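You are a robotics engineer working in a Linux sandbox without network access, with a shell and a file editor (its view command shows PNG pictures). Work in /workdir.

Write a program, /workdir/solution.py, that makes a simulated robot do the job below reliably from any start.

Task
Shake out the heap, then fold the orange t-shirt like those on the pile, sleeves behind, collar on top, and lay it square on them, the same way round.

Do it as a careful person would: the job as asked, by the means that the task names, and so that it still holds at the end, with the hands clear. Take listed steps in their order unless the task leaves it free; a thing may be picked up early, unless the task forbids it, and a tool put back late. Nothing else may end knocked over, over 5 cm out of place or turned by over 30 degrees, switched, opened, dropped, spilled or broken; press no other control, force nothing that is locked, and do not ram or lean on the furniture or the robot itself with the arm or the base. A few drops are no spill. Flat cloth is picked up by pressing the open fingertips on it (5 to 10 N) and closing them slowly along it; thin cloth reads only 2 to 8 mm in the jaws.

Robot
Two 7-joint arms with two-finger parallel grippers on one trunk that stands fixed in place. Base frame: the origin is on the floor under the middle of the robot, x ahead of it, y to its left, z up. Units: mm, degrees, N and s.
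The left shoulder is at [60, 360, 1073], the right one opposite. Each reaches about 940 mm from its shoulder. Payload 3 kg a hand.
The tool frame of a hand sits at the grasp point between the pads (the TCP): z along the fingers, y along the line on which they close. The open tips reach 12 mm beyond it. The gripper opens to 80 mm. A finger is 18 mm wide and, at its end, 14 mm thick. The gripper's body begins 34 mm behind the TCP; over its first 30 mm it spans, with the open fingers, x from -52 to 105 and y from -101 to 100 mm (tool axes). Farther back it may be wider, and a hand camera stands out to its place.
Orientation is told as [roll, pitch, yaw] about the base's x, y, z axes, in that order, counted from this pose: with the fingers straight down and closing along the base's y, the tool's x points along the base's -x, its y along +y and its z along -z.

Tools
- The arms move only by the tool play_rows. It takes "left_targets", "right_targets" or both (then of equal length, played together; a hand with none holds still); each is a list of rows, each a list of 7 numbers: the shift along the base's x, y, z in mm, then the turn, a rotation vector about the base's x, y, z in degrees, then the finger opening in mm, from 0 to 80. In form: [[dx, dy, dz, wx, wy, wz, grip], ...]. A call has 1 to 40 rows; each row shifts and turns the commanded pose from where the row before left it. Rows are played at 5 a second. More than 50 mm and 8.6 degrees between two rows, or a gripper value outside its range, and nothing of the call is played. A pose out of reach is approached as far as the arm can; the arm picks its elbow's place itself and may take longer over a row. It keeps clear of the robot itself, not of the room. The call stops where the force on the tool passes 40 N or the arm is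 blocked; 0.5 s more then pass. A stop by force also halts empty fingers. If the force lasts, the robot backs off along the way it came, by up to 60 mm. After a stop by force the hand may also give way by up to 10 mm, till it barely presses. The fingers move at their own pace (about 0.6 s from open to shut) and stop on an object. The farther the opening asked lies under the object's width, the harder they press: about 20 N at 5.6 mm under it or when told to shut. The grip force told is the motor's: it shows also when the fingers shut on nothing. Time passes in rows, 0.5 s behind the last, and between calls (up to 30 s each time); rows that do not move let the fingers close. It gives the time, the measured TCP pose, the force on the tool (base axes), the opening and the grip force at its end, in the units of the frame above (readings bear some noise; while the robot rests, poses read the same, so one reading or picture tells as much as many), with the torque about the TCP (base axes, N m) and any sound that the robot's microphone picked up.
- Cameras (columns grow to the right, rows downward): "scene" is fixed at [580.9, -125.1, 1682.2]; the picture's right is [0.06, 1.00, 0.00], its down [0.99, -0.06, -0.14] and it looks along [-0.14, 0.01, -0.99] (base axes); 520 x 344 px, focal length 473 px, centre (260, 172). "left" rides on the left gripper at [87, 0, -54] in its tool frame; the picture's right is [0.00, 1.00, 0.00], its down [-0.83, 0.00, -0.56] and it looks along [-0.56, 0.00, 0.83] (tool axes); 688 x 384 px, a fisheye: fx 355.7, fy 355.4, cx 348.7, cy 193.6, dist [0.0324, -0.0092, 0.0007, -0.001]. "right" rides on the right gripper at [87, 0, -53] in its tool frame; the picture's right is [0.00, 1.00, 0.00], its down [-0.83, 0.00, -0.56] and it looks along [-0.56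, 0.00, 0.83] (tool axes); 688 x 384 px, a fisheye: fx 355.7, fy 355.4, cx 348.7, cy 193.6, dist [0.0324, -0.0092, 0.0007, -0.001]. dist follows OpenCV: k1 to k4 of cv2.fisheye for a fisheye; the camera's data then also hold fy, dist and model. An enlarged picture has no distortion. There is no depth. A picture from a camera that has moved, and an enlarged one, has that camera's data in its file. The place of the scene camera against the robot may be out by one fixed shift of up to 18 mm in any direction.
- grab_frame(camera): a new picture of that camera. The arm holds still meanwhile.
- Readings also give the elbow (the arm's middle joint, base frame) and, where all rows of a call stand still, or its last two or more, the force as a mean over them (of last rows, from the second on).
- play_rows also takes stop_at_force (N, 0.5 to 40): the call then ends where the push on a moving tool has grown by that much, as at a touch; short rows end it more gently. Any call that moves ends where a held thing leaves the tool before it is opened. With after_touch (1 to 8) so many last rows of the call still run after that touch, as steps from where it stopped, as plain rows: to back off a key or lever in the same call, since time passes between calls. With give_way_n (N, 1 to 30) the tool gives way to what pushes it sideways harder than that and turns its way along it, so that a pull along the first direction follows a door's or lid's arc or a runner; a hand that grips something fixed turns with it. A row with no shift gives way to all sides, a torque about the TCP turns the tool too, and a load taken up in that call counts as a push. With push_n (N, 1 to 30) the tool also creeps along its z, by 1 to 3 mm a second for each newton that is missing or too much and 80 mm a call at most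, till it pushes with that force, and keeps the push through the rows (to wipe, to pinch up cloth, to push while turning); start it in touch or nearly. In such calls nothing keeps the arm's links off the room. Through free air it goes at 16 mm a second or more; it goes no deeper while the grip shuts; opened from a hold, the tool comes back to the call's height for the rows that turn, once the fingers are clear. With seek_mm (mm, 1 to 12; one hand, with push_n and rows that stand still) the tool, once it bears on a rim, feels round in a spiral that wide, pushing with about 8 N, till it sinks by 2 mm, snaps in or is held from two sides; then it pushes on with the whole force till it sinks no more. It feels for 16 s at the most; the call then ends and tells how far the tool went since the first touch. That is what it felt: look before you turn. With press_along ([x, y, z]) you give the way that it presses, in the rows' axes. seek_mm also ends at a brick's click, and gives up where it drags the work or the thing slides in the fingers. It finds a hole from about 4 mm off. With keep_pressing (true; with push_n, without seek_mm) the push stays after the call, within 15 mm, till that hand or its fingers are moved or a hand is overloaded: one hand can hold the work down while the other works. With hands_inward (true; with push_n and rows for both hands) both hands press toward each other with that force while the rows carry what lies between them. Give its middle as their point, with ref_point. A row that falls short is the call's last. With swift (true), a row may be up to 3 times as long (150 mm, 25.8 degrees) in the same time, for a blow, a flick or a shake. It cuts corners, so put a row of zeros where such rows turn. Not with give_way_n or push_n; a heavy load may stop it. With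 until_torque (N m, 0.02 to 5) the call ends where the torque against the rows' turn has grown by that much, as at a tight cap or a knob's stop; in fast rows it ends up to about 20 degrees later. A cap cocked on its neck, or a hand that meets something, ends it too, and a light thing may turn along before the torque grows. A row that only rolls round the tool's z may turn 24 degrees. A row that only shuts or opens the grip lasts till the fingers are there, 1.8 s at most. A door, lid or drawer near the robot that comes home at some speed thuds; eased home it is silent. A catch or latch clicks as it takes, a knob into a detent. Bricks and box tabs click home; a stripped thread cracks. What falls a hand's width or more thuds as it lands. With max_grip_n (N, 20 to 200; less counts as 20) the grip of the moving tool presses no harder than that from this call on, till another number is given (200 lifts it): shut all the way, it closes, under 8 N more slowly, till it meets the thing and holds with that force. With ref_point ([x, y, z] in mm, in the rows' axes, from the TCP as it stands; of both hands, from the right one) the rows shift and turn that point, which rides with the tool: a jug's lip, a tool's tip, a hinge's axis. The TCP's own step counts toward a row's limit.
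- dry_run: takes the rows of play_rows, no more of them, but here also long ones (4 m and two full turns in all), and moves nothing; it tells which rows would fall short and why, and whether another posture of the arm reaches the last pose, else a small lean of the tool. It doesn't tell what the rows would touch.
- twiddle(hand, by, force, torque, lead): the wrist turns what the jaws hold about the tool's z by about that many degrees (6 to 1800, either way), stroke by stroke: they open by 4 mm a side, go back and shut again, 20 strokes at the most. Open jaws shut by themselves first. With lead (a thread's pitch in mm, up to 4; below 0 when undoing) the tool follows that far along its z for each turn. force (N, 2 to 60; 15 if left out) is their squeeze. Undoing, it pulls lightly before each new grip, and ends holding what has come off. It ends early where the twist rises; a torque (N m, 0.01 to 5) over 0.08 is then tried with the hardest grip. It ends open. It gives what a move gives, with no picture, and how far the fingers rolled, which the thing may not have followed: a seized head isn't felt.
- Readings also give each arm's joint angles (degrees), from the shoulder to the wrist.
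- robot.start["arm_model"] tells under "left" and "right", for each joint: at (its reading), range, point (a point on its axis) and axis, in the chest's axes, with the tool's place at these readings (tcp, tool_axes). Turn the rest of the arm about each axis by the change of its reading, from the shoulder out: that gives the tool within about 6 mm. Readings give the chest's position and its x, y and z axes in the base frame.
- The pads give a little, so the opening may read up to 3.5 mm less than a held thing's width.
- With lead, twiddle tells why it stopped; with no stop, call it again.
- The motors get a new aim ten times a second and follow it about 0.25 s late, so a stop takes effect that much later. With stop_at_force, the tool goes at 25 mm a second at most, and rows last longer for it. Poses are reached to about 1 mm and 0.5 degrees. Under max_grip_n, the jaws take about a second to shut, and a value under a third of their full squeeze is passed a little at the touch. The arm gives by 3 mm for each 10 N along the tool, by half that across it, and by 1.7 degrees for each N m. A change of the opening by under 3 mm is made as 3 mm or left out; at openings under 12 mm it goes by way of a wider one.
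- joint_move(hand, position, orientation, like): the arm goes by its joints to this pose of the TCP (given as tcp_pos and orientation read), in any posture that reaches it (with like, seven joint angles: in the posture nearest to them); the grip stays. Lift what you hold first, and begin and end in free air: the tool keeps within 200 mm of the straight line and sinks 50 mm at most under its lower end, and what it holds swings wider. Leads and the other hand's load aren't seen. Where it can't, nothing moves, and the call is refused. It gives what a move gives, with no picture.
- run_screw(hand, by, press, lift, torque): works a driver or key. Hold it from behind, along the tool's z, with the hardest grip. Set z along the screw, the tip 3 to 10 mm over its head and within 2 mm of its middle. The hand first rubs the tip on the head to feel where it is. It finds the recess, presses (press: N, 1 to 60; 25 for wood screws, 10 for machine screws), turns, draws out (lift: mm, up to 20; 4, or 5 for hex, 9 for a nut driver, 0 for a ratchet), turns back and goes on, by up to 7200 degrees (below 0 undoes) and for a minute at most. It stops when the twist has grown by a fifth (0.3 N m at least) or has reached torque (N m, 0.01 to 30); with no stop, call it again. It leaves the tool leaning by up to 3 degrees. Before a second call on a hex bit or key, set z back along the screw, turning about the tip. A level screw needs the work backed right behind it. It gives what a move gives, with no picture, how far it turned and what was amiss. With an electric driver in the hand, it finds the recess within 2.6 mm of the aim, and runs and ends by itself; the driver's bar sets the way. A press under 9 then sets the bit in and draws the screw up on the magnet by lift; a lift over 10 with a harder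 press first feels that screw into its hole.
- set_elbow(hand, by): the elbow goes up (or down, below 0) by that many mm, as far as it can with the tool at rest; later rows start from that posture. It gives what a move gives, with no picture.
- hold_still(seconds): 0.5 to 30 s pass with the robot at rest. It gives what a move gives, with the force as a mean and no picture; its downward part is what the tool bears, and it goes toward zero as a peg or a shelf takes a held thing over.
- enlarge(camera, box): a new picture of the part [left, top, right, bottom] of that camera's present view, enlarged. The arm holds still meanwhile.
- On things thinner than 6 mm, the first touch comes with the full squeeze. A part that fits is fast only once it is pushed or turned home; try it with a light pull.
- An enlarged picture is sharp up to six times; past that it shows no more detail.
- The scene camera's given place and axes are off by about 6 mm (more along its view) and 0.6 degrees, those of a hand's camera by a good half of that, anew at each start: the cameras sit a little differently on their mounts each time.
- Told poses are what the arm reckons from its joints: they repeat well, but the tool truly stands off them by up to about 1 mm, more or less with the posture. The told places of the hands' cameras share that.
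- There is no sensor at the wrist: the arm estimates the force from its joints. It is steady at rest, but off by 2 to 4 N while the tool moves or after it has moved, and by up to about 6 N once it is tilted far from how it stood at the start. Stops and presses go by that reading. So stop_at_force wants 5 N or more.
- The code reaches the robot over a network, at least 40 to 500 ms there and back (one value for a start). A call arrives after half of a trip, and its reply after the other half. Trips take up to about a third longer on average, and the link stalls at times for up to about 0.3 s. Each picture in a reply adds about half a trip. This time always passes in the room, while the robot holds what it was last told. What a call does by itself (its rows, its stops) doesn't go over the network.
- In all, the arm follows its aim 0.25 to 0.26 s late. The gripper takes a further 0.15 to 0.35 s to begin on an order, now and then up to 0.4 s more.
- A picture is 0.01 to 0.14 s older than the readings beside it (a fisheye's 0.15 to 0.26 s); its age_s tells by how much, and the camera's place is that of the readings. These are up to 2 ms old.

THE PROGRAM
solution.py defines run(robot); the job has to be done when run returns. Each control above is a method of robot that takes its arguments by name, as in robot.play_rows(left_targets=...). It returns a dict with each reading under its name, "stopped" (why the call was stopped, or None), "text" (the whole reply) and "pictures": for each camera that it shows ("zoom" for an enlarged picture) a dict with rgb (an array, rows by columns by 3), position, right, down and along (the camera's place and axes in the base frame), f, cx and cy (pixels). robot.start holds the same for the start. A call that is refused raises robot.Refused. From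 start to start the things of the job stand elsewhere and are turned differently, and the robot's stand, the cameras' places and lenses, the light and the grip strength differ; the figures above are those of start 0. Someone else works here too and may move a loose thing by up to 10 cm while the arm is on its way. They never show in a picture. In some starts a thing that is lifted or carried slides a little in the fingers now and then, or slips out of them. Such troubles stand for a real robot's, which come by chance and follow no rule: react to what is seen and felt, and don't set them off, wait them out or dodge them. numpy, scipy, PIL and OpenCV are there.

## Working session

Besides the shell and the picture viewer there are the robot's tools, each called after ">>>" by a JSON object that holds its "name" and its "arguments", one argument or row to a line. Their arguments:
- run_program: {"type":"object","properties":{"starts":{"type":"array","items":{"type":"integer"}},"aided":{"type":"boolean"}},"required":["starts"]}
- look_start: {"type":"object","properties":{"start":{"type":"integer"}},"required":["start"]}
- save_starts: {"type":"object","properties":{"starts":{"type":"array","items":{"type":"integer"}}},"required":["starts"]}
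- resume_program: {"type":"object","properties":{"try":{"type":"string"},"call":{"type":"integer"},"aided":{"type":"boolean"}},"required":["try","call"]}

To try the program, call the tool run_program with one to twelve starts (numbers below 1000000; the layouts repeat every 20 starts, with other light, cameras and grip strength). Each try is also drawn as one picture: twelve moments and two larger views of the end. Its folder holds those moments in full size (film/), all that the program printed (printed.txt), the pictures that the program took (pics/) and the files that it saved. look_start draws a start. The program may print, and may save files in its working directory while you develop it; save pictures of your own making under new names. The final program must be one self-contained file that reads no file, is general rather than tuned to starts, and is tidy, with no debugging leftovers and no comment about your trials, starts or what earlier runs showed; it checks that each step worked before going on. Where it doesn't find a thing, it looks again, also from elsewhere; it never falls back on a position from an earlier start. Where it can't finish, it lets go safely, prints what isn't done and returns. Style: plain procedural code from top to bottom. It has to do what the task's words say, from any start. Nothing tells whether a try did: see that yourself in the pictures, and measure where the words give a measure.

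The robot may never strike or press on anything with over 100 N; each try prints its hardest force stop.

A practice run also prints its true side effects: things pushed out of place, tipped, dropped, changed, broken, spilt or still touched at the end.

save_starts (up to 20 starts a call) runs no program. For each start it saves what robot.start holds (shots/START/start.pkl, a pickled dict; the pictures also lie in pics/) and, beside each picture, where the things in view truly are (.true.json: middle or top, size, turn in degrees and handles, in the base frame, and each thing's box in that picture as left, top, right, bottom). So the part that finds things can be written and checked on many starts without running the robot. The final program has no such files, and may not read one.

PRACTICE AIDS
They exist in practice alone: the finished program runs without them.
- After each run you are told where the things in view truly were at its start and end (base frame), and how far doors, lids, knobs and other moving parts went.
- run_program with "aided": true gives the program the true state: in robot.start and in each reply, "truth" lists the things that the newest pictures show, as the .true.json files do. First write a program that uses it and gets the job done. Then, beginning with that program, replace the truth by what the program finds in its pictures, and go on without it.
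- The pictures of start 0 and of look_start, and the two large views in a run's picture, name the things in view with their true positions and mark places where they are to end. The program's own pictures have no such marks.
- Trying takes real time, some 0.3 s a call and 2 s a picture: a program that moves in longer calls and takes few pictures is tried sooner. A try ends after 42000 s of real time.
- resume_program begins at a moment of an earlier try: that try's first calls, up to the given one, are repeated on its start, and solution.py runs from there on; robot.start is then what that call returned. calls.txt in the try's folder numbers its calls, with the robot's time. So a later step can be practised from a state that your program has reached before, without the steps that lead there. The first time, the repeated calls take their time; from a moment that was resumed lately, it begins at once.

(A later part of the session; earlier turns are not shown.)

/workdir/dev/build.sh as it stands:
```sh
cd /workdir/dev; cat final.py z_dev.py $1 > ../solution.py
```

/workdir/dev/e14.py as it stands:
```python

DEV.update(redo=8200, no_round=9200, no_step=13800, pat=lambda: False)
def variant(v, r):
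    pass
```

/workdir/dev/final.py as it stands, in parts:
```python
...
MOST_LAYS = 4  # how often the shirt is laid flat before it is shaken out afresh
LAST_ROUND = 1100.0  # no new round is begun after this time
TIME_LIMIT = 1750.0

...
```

```bash
cd /workdir; sed -n 520,1009p dev/final.py
```

```text
        play({name: [[*(inward * (-1) ** k), 0, 0, 0, 0, opening] for k, opening in enumerate(openings)]
              for name, (tip, inward) in grasps.items()}, push_n=force)
    except Setback:
        play({name: [[0] * 7] * 2 for name in grasps})
    play({name: [[0, 0, 8, 0, 0, 0, 0], [0, 0, 10, 0, 0, 0, 0]] for name in grasps})
    for name in grasps:
        hands[name].update(inset=inset, ridge=gap / 2 - 4)  # ridge: the cloth gathered from each side


def pinch(grasps, inset, gap, swing=0.0, level=0.0, thickness=0.8, force=7):
    """Picks up cloth, again and deeper with a hand that has less than that thickness between its fingers.

    The hands are set so that they can turn by swing afterwards."""
    if len(grasps) == 2 and distance(grasps['left'][0], grasps['right'][0]) < 280:
        raise Setback('there is no room for both hands')
    yaws = {name: -SIDE[name] * 50 - swing / 2 for name in grasps}
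    press_and_close(grasps, yaws, inset, gap, force, level)
    for deeper, force in ((4, 9), (12, 10)):
        missed = {name: grasps[name] for name in grasps if hands[name]['gap'] <= thickness}
        gap = min(gap + 20, 80.0)
        if missed:
            play({name: [[0, 0, 5, 0, 0, 0, gap]] * 3 for name in missed})
            press_and_close(missed, yaws, inset + deeper, gap, force, level)
    check_hold(grasps)


def shake(names, whip=0.0):
    there_and_back = [[35, -whip, -60, 0, 0, 0, 0], [-35, whip, 60, 0, 0, 0, 0]]
    play({name: there_and_back * 2 + [[0] * 7] * 3 for name in names}, swift=True)
    check_hold(names)


def let_go(names, gap=40.0):
    glide(*[{name: (within_arm(name, raised(name, up)[0]), gap) for name in names} for up in (0, 10, 35, 125)])


def carry_to_middle(names):
    shift = MIDDLE - np.mean([spot_of(name) for name in names], axis=0)
    glide(*[{name: at(name, spot_of(name) + share * shift, height) for name in names} for share, height in ((0, 450), (1, 450), (1, 90))])


def set_down():
    """Lays whatever the hands hold on the table and leaves them open above it."""
    holding = [name for name in hands if holds(name)]
    empty = [name for name in hands if name not in holding]
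    low = [name for name in empty if hands[name]['grip'] == 0 or hands[name]['pose'][2] < rig['table'] + 200]
    if low:
        let_go(low)
    if empty:
        glide({name: parked(name) for name in empty})
    if holding and max(hands[name]['pose'][2] for name in holding) > rig['table'] + 45:
        carry_to_middle(holding)
    if holding:
        let_go(holding)


def recover(setback):
    """Tells what went wrong and frees the hands."""
    print('%.0f s: %s' % (rig['clock'], setback))
    for attempt in (set_down, set_down, lambda: let_go(hands)):
        try:
            return attempt()
        except Setback:
            continue


# ---------------------------------------------------------------- shaking out

def first_end(mask, corner, failures):
    """The grasp by which the right hand lifts the shirt to shake it out: at the given corner of the hem, if one is known."""
    middle = places(mask).mean(0) + 40 * min(failures, 2) * heading(140 * failures)
    variances, axes = np.linalg.eigh(np.cov(places(mask).T))

    def score(points):
        if corner is not None:
            merit = -0.5 * distance(points, corner)
        elif variances[1] > 85 ** 2:  # drawn out but still rolled up: it opens only when it hangs from its side
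            merit = np.abs((points - middle) @ axes) @ (0.5, -0.3)
        else:
            merit = 0.3 * distance(points, middle)
        too_far = np.maximum(distance(points, vec(60, -360)) - 780, 0)
        too_near = np.maximum(430 - points[:, 0], 0) + np.maximum(-470 - points[:, 1], 0)
        return merit - 3 * (too_far + too_near)

    return tip_toward(mask, score)


def shake_out(tip, inward, regrasp, whip):
    """Takes the shirt by two opposite ends, shakes it and lays it down. With regrasp, the end given is not kept as one of them."""
    for long_enough in (np.inf if regrasp else 450, 438, 400):
        # Hung from one end and drawn out on the table, the shirt shows its far end.
        pinch({'right': (tip, inward)}, 22.0, 44.0)
        glide({'right': at('right', spot_of('right'), 250)}, {'right': at('right', (470, 190), 570, yaw=0.0)})
        shake(['right'], whip)
        glide({'right': at('right', (770, -425), 45), 'left': viewpoint('left')})
        check_hold(['right'])
        mask = find_shirt(picture_from('left'), rig['table'] + 8)['mask']
        tip, inward = tip_toward(mask, lambda points: distance(points, spot_of('right')))
        if distance(tip, spot_of('right')) > long_enough:
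            break
        let_go(['right'])
        glide({'left': parked('left'), 'right': at('right', (spot_of('right') + tip) / 2, 170)}, step=SWIFT)
    else:
        raise Setback('the shirt does not hang out to its full length')
    pinch({'left': (tip, inward)}, 22.0, 44.0, swing=-25)
    half = span() / 2 + 5
    yaws = {name: yaw_of(name) + swing_to(90) for name in hands}

    def pair(x, height, slack=0.0):
        return {name: at(name, (x, SIDE[name] * (half - slack) - 20), height, yaws[name]) for name in hands}

    glide({name: at(name, spot_of(name), 150) for name in hands}, pair(700, 420))
    shake(hands)
    glide(pair(850, 370), pair(850, 330), pair(470, 30), pair(440, 10, 4))
    check_hold(hands)
    let_go(hands)


def side_grasps(mask, lie, side, hem, shoulder):
    """Grasps near two points of one side, at the hem and at the shoulder, set on the outline as it is seen."""
    corner = on_table(lie, hem * (side, 1))
    outward = unit(corner - on_table(lie, (hem + (-40, 40)) * (side, 1)))
    hem_grasp = tip_toward(mask, lambda points: (points - corner) @ outward - 0.4 * distance(points, corner), 40)
    top = on_table(lie, shoulder * (side, 1))
    upward = unit(top - on_table(lie, shoulder * (side, 1) - (0, 20)))
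    edge = end_of(mask, top - 60 * upward, upward, 100)
    if distance(edge, top) < 35 or (edge - top) @ upward < 0:
        top = edge
    shoulder_hand = 'left' if top[1] > hem_grasp[0][1] else 'right'
    return {OTHER[shoulder_hand]: hem_grasp, shoulder_hand: (top, -upward)}, shoulder_hand


def lay_flat(shirt, lie, side, hem=HEM_CORNER, shoulder=SHOULDER):
    """Hangs the shirt from one side, shakes it and lays it down front up."""
    grasps, shoulder_hand = side_grasps(shirt['mask'], lie, side, hem, shoulder)
    away = side * SIDE[shoulder_hand] * (1 if front_is_up(shirt, lie) else -1)
    pinch(grasps, 23.0, 58.0, swing=wrap(90 - bearing(grasps['left'][0] - grasps['right'][0])))
    swing, half = swing_to(90), np.clip(span() + 12, 345, 390) / 2
    hanging = shoulder[0] + SLEEVE_TIP[0] - 18
    yaws = {name: yaw_of(name) + swing for name in hands}
    middle = (spot_of('left') + spot_of('right')) / 2

    def pair(x, height):
        return {name: at(name, (x, SIDE[name] * half - 35), height, yaws[name]) for name in hands}

    first, last = (375, 845) if away > 0 else (890, 440)
    glide({name: at(name, middle + SIDE[name] * span() / 2 * heading(90 - swing / 2), 220, yaws[name] - swing / 2) for name in hands},
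          pair(630 - away * 130, hanging + 70))
    shake(hands)
    glide(pair(first, hanging + 40), pair(last - away * 60, 45), pair(last, 14))
    check_hold(hands)
    let_go(hands)


# ---------------------------------------------------------------- folding the sides under

def fold_sides(ends, side, trim):
    """Hangs the shirt from the line between the ends and lays it down with both sides underneath, narrower by trim.

    Gives its collar's way."""
    collar = unit(ends[0] - ends[1])
    collar_hand = 'left' if collar[1] > 0 else 'right'
    sense = SIDE[collar_hand]
    goal = heading(sense * 60)
    grasps = {collar_hand: (ends[0], -collar), OTHER[collar_hand]: (ends[1], collar)}
    pinch(grasps, 24.0, 70.0, swing=wrap(bearing(goal) - bearing(collar)), thickness=2.7)  # both the front and the back
    half = max(span() + 6, FOLD[1] - sum(hand['inset'] for hand in hands.values())) / 2
    yaws = {name: yaw_of(name) + swing_to(bearing(sense * goal)) for name in hands}
    forward = side * across(goal)
    edge = MIDDLE + (5 - 15 * forward[0], -5) - 10 * goal - (WIDTH / 2 - 8) * forward

    def path(name):
        """Forward till the far side lies on the table, then back over it."""
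        held = FOLD[0] - hands[name]['ridge']
        hanging, top = held + SLEEVE_TIP[0], held + FAR_FOLD[name != collar_hand] - trim
        first = 2 * top - hanging - 15
        steps = (first, hanging + 70), (first, hanging + 25), (top + 25, top - 16), (top - 15, top - 16), (25, 26), (0, 14)
        return [at(name, edge + ahead * forward + SIDE[name] * sense * half * goal, height, yaws[name]) for ahead, height in steps]

    stops = [{'left': left, 'right': right} for left, right in zip(path('left'), path('right'))]
    glide({name: at(name, spot_of(name) + 60 * side * across(collar), 200) for name in hands}, stops[0])
    shake(hands)
    glide(*stops[1:], step=36)
    check_hold(hands)
    let_go(hands, 30.0)
    return goal


def strip_is_neat(strip, rejected):
    """The more strips have been rejected, the less is asked of the next."""
    return (strip['length'] > 410 and abs(strip['width'] - WIDTH) < 13 + rejected and strip['fill'] > 0.93 - 0.005 * rejected
            and abs(strip['neck']) < 13 + rejected and strip['distortion'] < 2.8 + 0.2 * rejected
            and abs(strip['print'][1]) < 18 + rejected)


def open_strip(shirt, strip):
    """Lays a strip flat again, holding it by one long edge."""
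    middle, collar = strip['middle'], strip['collar']
    side = -np.sign(collar[1])
    outward = -side * across(collar)
    hem, shoulder = (distance(end_of(shirt['mask'], start, outward), start) for start in (middle - 190 * collar, middle + 160 * collar))
    lay_flat(shirt, strip['lie'], side, vec(hem, 0), vec(shoulder - 22, 412))


def work_on(shirt, lays, failures, trim):
    """Does the next thing that brings the shirt nearer to a strip; lays is how often it was laid flat since it was shaken out.

    Gives the new count, and the collar's way if the sides are now folded."""
    mask = shirt['mask']
    lie, misfit = fit_lie(mask)
    spread = misfit < 0.24 and failures < 2
    if spread and 0 < lays <= MOST_LAYS and front_is_up(shirt, lie):
        (line, doubt), side = min([(fold_line(mask, lie, side), side) for side in (1, -1)], key=lambda found: found[0][1])
        if doubt < 0.9 + 0.1 * lays:
            return lays, fold_sides(line, side, trim)
    ends = {side: (on_table(lie, HEM_CORNER * (side, 1)), on_table(lie, SHOULDER * (side, 1))) for side in (1, -1)}
    hems = [side for side in ends if spread and lies_free(lie, vec(145 * side, 15))]
    sides = [side for side in hems if lies_free(lie, vec(128 * side, 368)) and distance(*ends[side]) > 285]
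    if sides and lays < (MOST_LAYS if misfit < 0.09 else 2):
        if lays:
            side = min(sides, key=lambda side: fold_line(mask, lie, side)[1])
        else:
            side = max(sides, key=lambda side: abs(ends[side][0][1] - ends[side][1][1]) + distance(*ends[side]))
        lay_flat(shirt, lie, side)
        return lays + 1, None
    # If laying it flat did not help, its front and back may have shifted, and then the hem's corners are false ones.
    corner = min((ends[side][0] for side in hems), key=lambda spot: spot[1], default=None)
    shake_out(*first_end(mask, corner, failures), regrasp=lays > 1, whip=45 * min(failures, 2))
    return 0, None


def make_strip():
    """Shakes the shirt out and folds its sides under till that is neat. Gives the shirt as seen and the strip's measures."""
    collar, lays, rejected, failures, trim = None, 0, 0, 0, 0.0
    while failures < 7 and rig['clock'] < TIME_LIMIT:
        try:
            shirt = look(8 if collar is None else 12)
            strip = None if collar is None else measure_fold(shirt, collar)
            collar = None
            if strip and strip_is_neat(strip, rejected):
                return shirt, strip
            if strip and strip['length'] > 385 and strip['width'] < 260:
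                rejected += 1
                lays = 1 if rejected % 2 else MOST_LAYS + 1
                if strip['fill'] > 0.91:
                    trim = np.clip(trim + 0.7 * (strip['width'] - WIDTH), -6, 16)
                open_strip(shirt, strip)
            else:
                lays, collar = work_on(shirt, lays, failures, trim)
            failures = 0
        except Setback as setback:
            failures += 1
            recover(setback)
    raise Setback('its sides could not be folded neatly')


# ---------------------------------------------------------------- the pile
# A place of the pile is (x, y, direction of the collar).

def locate_pile(spot):
    """Looks for the pile at a spot, then all along the left side of the table, and notes its place and size."""
    for view in (spot, (480, 560), (615, 560), (480, 220), (615, 220)):
        try:
            middle, collar, *size = find_pile(view_near(view), rig['table'] + rig['pile'] - 6)
            if distance(middle, vec(*view[:2])) > 110:
                middle, collar, *size = find_pile(view_near(middle), rig['table'] + rig['pile'] - 6)
        except Setback:
            continue
        rig.update(place=vec(*middle, bearing(collar)), size=vec(*size))
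        return rig['place']
    raise Setback('the pile was not found')


def within_reach(pile):
    """The nearest place to the pile's right where both hands can lay the shirt on it."""
    turn = pile[2] - np.clip(pile[2] - 5, 0, 25)
    spots = pile[:2] + np.outer(np.arange(0, 300, 5), heading((pile[2] + turn) / 2 - 110))
    right_hand = spots + 115 * heading(turn) - 60 * heading(turn + 90)
    return vec(*spots[np.argmax(distance(right_hand, vec(60, -360)) < 885)], turn)


def slide_pile(pile, goal, lean):
    """Pushes the pile sideways with both fingertips of the left hand; leaning, the hand stays clear of a shirt on top."""
    way, shift = heading(pile[2]), (goal - pile)[:2]
    side = -np.sign(shift @ across(way))
    slip = 0.25 * (shift @ heading((pile[2] + goal[2]) / 2))
    aside = np.clip(-94 * unit(shift) @ way, -30, 30)

    def stop(share, off, height):
        x, y, turn = pile + share * (goal - pile)
        outward = side * heading(turn + 90)
        yaw = wrap(bearing(outward), 360, -90) if lean else wrap(bearing(outward), 180, -20)
        spot = (x, y) + (aside + share * slip) * heading(turn) + (rig['size'][1] / 2 + 12 + lean / 15 + off) * outward
        return {'left': at('left', spot, height, yaw, 80.0, -lean * outward)}

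    glide(stop(0, 45, 190), stop(0, 30, 60))
    glide(stop(0, 30, 9), stop_at_force=15)
    glide(*[stop(share, 0, 9 + 7 * share) for share in np.linspace(0, 1, 5)], step=22)
    glide(stop(1, 30, 18), stop(1, 45, 190))


def draw_pile_near():
    """Finds the pile, feels how high it is and slides it to where both hands reach over it."""
    pile = locate_pile(rig.get('place', (600, 420)))
    rig['pile'] = feel('left', pile[:2], 80, 5)
    pile = locate_pile(pile)
    rig.setdefault('home', pile)
    for _ in range(4):
        goal = within_reach(pile)
        if distance(goal[:2], pile[:2]) < 22:
            return pile
        slide_pile(pile, goal, 0)
        pile = locate_pile(goal)
    raise Setback('the pile could not be slid within reach')


def top_of_pile(place):
    """The place of whichever shirt lies uppermost on the pile, which is expected at the given place."""
    picture = view_near(place)
    try:
        middle, collar = find_pile(picture, rig['table'] + rig['pile'] - 6)[:2]
    except Setback:
        middle, collar = box_of(find_shirt(picture, rig['table'] + rig['pile'] + 18)['mask'], heading(place[2]))[:2]
    return vec(*middle, bearing(collar))


def push_pile_home():
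    """Pushes the pile back to where it lay, with whatever lies on it."""
    home = rig.get('home')
    for attempt in range(4):
        if home is None or distance(rig['place'][:2], home[:2]) < (28 if attempt else 12):
            return
        if attempt == 3 or unit((home - rig['place'])[:2]) @ heading(rig['place'][2] + 90) < 0.5:
            break
        before = top_of_pile(rig['place'])
        try:
            slide_pile(rig['place'], home, 45)
        except Setback as setback:
            recover(setback)
        rig['place'] = rig['place'] + top_of_pile(home) - before
    if distance(rig['place'][:2], home[:2]) > 40:
        raise Setback('the pile is not back in its place')


def clear_pile():
    """Moves the shirt back to the middle of the table if it lies on or by the pile."""
    for attempt in range(5):
        points = places(look(20)['mask'])
        if distance(points, rig['place'][:2]).min() > 150:
            return locate_pile(rig['place'])
        try:
            points = places(shrunk(find_shirt(view_near(points.mean(0)), rig['table'] + rig['pile'])['mask'], 12))
            spot = min(points, key=lambda point: distance(point, rig['place'][:2] + 15 * attempt * heading(140 * attempt)), default=rig['place'][:2])
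            pinch({'left': (spot, heading(-50))}, 0.0, 70.0, level=rig['pile'] + 5, force=9)
            carry_to_middle(['left'])
            let_go(['left'])
        except Setback as setback:
            recover(setback)
    raise Setback('the shirt could not be taken off the pile')


# ---------------------------------------------------------------- folding in half

def pinch_edges(grasps, yaws):
    """Pinches through both layers of the strip's edges. A hand that gets only the upper one smooths it back and tries again."""
    press_and_close(grasps, yaws, 27.0, 64.0, 9, 0.0)
    for inset, gap in ((27.0, 68.0), (31.0, 80.0)):
        missed = {name: grasps[name] for name in grasps if hands[name]['gap'] < 5.1}
        if missed:
            play({name: [[0, 0, -8, 0, 0, 0, 0]] * 2 for name in missed})
            play({name: [[0] * 6 + [opening] for opening in np.linspace(0, 66, 13)] for name in missed}, push_n=6)
            play({name: [[0, 0, 8, 0, 0, 0, gap]] * 3 for name in missed})
            press_and_close(missed, yaws, inset, gap, 10, 0.0)
    check_hold(grasps)


def fold_in_half(mask, strip, pile):
    """Lifts the strip by the middle of both its edges and lays it double on the pile, collar on top."""
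    collar, way = strip['collar'], heading(pile[2])
    crease = strip['middle'] + (CREASE - strip['length'] / 2) * collar
    outward = {name: SIDE[name] * across(collar) for name in hands}
    grasps = {name: (end_of(mask, crease, outward[name]), -outward[name]) for name in hands}
    yaws = {name: bearing(collar) - SIDE[name] * 90 for name in hands}
    rig['nod'] = NOD
    glide({name: at(name, grasps[name][0] + 90 * outward[name], 200, yaws[name], 44.0) for name in hands})
    pinch_edges(grasps, yaws)
    half, crease = span() / 2 + 2, (spot_of('left') + spot_of('right')) / 2
    swing = wrap(bearing(way) - bearing(collar))

    def lifted(share):
        """That share of the turn toward the pile's direction is made."""
        return {name: at(name, crease + SIDE[name] * half * heading(bearing(collar) + 90 + share * swing), 200 + 110 * min(3 * share, 1),
                         yaws[name] + share * swing, lean=ROLL * heading(yaws[name] + share * swing)) for name in hands}

    def draped(share, lift=0.0):
        """That share of the cloth still hangs, the rest lies on the pile."""
        stop = {}
        roll = np.interp(share, (0, 0.5), (15, ROLL))
        for name, hand in hands.items():
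            hanging = share * (LENGTH - CREASE - 4 - hand['ridge'])
            spot = pile[:2] + (1.03 * hanging + hand['ridge'] - 113) * way + SIDE[name] * half * across(way)
            lean = PITCH[name] * way + roll * heading(yaws[name] + swing)
            stop[name] = at(name, spot, rig['pile'] + lift + np.hypot(hanging, 18), yaws[name] + swing, lean=lean)
        return stop

    glide(*[lifted(share) for share in np.linspace(0, 1, 4)], step=35)
    glide(draped(1, 45), step=40)
    call('hold_still', seconds=1.2)
    check_hold(hands)
    glide(*[draped(share) for share in np.linspace(1, 0, 9)], step=34)
    check_hold(hands)
    let_go(hands, 34.0)
    glide({name: at(name, spot_of(name) + SIDE[name] * 110 * heading(65), 260) for name in hands})


def pat_down(pile):
    """Presses the folded shirt lightly with the open fingertips, from its crease to its collar."""
    def over(ahead, height):
        return {'left': at('left', pile[:2] + ahead * heading(pile[2]), rig['pile'] + height, pile[2], 80.0)}

    stand_by({'left': at('left', pile[:2] - 80 * heading(pile[2]), 260, pile[2], 80.0)})
    for ahead in (-80, -15, 50):
        glide(over(ahead, 65), over(ahead, 45))
        glide(over(ahead, 18), step=9)
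        glide(over(ahead, 65), step=24)
    glide(over(50, 140))


def flaws_on_pile():
    """What is amiss with the folded shirt, held against the pile's place and size."""
    pile, way = rig['place'], heading(rig['place'][2])
    picture, height = view_near(pile), rig['table'] + rig['pile'] + 18
    shirt = find_shirt(picture, height)
    fold = measure_fold(shirt, way)
    uncovered = blue_on_table(picture, height) & shrunk(~hull_of(shirt['mask']), 11)
    excess = vec(fold['length'], fold['width']) - rig['size']
    low, high = np.percentile((places(shirt['mask']) - pile[:2]) @ np.array([way, across(way)]).T, [0.3, 99.7], axis=0)
    overhang = np.array([high, -low]) - rig['size'] / 2
    axis = fold['middle'] + np.outer(np.linspace(-0.45, 0.4, 18), fold['length'] * fold['collar'])
    flanks = [[distance(end_of(shirt['mask'], start, side * across(fold['collar'])), start) for start in axis] for side in (1, -1)]
    checks = {'its size is not that of the pile': np.abs(excess).max() < 25,
              'its edges are not over those of the pile': np.abs(overhang).max() < 23 and area_of(uncovered) < 800,
              'it lies askew': abs(wrap(bearing(fold['collar']) - pile[2])) < 7,
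              'it is not square': fold['fill'] > 0.885,
              'a part of it sticks out': (np.max(flanks, axis=1) - np.median(flanks, axis=1)).max() < 15,
              'it is not smooth': fold['wrinkles'] < 6 and fold['distortion'] < 3.5,
              'its collar is not in the middle on top': fold['print'][0] < -10 and abs(fold['print'][1]) < 22 and abs(fold['neck']) < 19}
    return [flaw for flaw, passed in checks.items() if not passed]


def lay_on_pile(shirt, strip):
    """Folds the strip onto the pile and gives what is amiss then."""
    try:
        fold_in_half(shirt['mask'], strip, draw_pile_near())
        pat_down(rig['place'])
        return flaws_on_pile()
    except Setback as setback:
        recover(setback)
        return ['it is not folded onto the pile']


def run(robot):
    rig.clear()
    rig.update(robot=robot, clock=0.0, nod=0.0, table=740.0, pile=40.0)  # both heights are rough till they are felt
    note(robot.start)
    for hand in hands.values():
        hand['grip'] = 80.0
    flaws = ['it is not folded']
    try:
        rig['table'] += min(feel('right', (600, -380), 40, -38), feel('left', (600, 170), 40, -38))
        while flaws and rig['clock'] < LAST_ROUND:
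            if 'home' in rig:
                print('%.0f s: folding again, since %s' % (rig['clock'], ' and '.join(flaws)))
                clear_pile()
                flaws = ['it is not folded']
                push_pile_home()
            flaws = lay_on_pile(*make_strip())
            if not flaws:
                push_pile_home()
                flaws = flaws_on_pile()
    except Setback as setback:
        flaws.append(str(setback))
        recover(setback)
    try:
        push_pile_home()
        stand_by({})
    except Setback as setback:
        flaws.append(str(setback))
        recover(setback)
    print('Not done with the shirt: %s.' % '; '.join(flaws) if flaws else 'The shirt lies folded on the pile.')
```

```bash
cd /workdir; cp solution.py /tmp/test_build.py; sh dev/build.sh e14.py; cd dev; (timeout 250 python3 m12.py 0 1 2>&1 | tail -20); (timeout 200 python3 m13.py 1 2>&1 | tail -20); cp /tmp/test_build.py ../solution.py; cat final.py r1.py | cmp - ../solution.py; awk '{ if (length($0) > 150) print FILENAME": "FNR": "length($0) }' final.py
```

```text
The shirt lies folded on the pile.
   clock 479
   0   8.0 felt -2.0
   0  15.8 felt -2.0
   5 187.0 felt 44.0
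   6 248.2 flaws []
   9 395.5 felt 44.0
  10 456.7 flaws []
  10 476.8 flaws []
== layout 1 hyp 1 up 1
248 s: folding again, since dev
The shirt lies folded on the pile.
   clock 476
   0   8.0 felt -2.0
   0  15.8 felt -2.0
   5 186.6 felt 44.0
   5 246.2 flaws []
   9 393.5 felt 44.0
   9 453.1 flaws []
  10 473.2 flaws []
   5 152.4 STAGE sides
   5 175.2 STAGE relay
   5 175.2 STAGE side
   6 198.0 STAGE heap
   7 263.4 STAGE side
   9 286.8 STAGE sides
   9 309.6 STAGE pile
   9 333.8 STAGE half
   9 380.6 flaws []
   9 382.7 STAGE off
  10 410.6 STAGE back
  10 429.0 STAGE heap
  11 470.3 STAGE side
  13 493.7 STAGE sides
  13 516.5 STAGE pile
  13 540.7 STAGE half
  13 587.5 flaws []
  13 589.6 STAGE back
  14 607.6 flaws []
  14 607.6 STAGE back
```

>>> {"name": "resume_program", "arguments": {
  "try": "019_start106",
  "call": 85
}}

```text
start 106: the program ran to its end; ended at 271 s after 29 calls; force stops 0; side effects: kid pile was pushed out of place; picture: runs/020_start106/film.png
truly, at the start (base frame, mm): small t-shirt middle [615.0, -127.0, 775.0], its own corners (two of the hem, then the upper outer ends) [[622.0, -83.0, 741.0], [642.0, -133.0, 742.0], [624.0, -243.0, 741.0], [557.0, -87.0, 741.0]], the middle of its top edge [614.0, -156.0, 796.0], 18% lying open
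truly, at the end (base frame, mm): small t-shirt middle [615.0, 271.0, 795.0], its own corners (two of the hem, then the upper outer ends) [[689.0, 297.0, 784.0], [696.0, 228.0, 783.0], [682.0, 325.0, 805.0], [689.0, 261.0, 789.0]], the middle of its top edge [735.0, 268.0, 783.0], 28% lying open; folded t-shirt middle [621.0, 263.0, 771.0], turned -88.0 degrees; folded t-shirt middle [639.0, 266.0, 750.0], turned -88.0 degrees
resumed {'left': (array([608., -87., 772., -30.,  13.,  -8.]), 7.0), 'right': (array([ 706., -144.,  771.,  150.,  -13.,    8.]), 4.6)}
before {'right': (array([ 706., -144.,  780.,  150.,  -13.,    7.]), 67.9)}
pinched (27.0, 68.0, 10, 0.0) {'left': 7.0, 'right': 8.1}
['it is not square']
```

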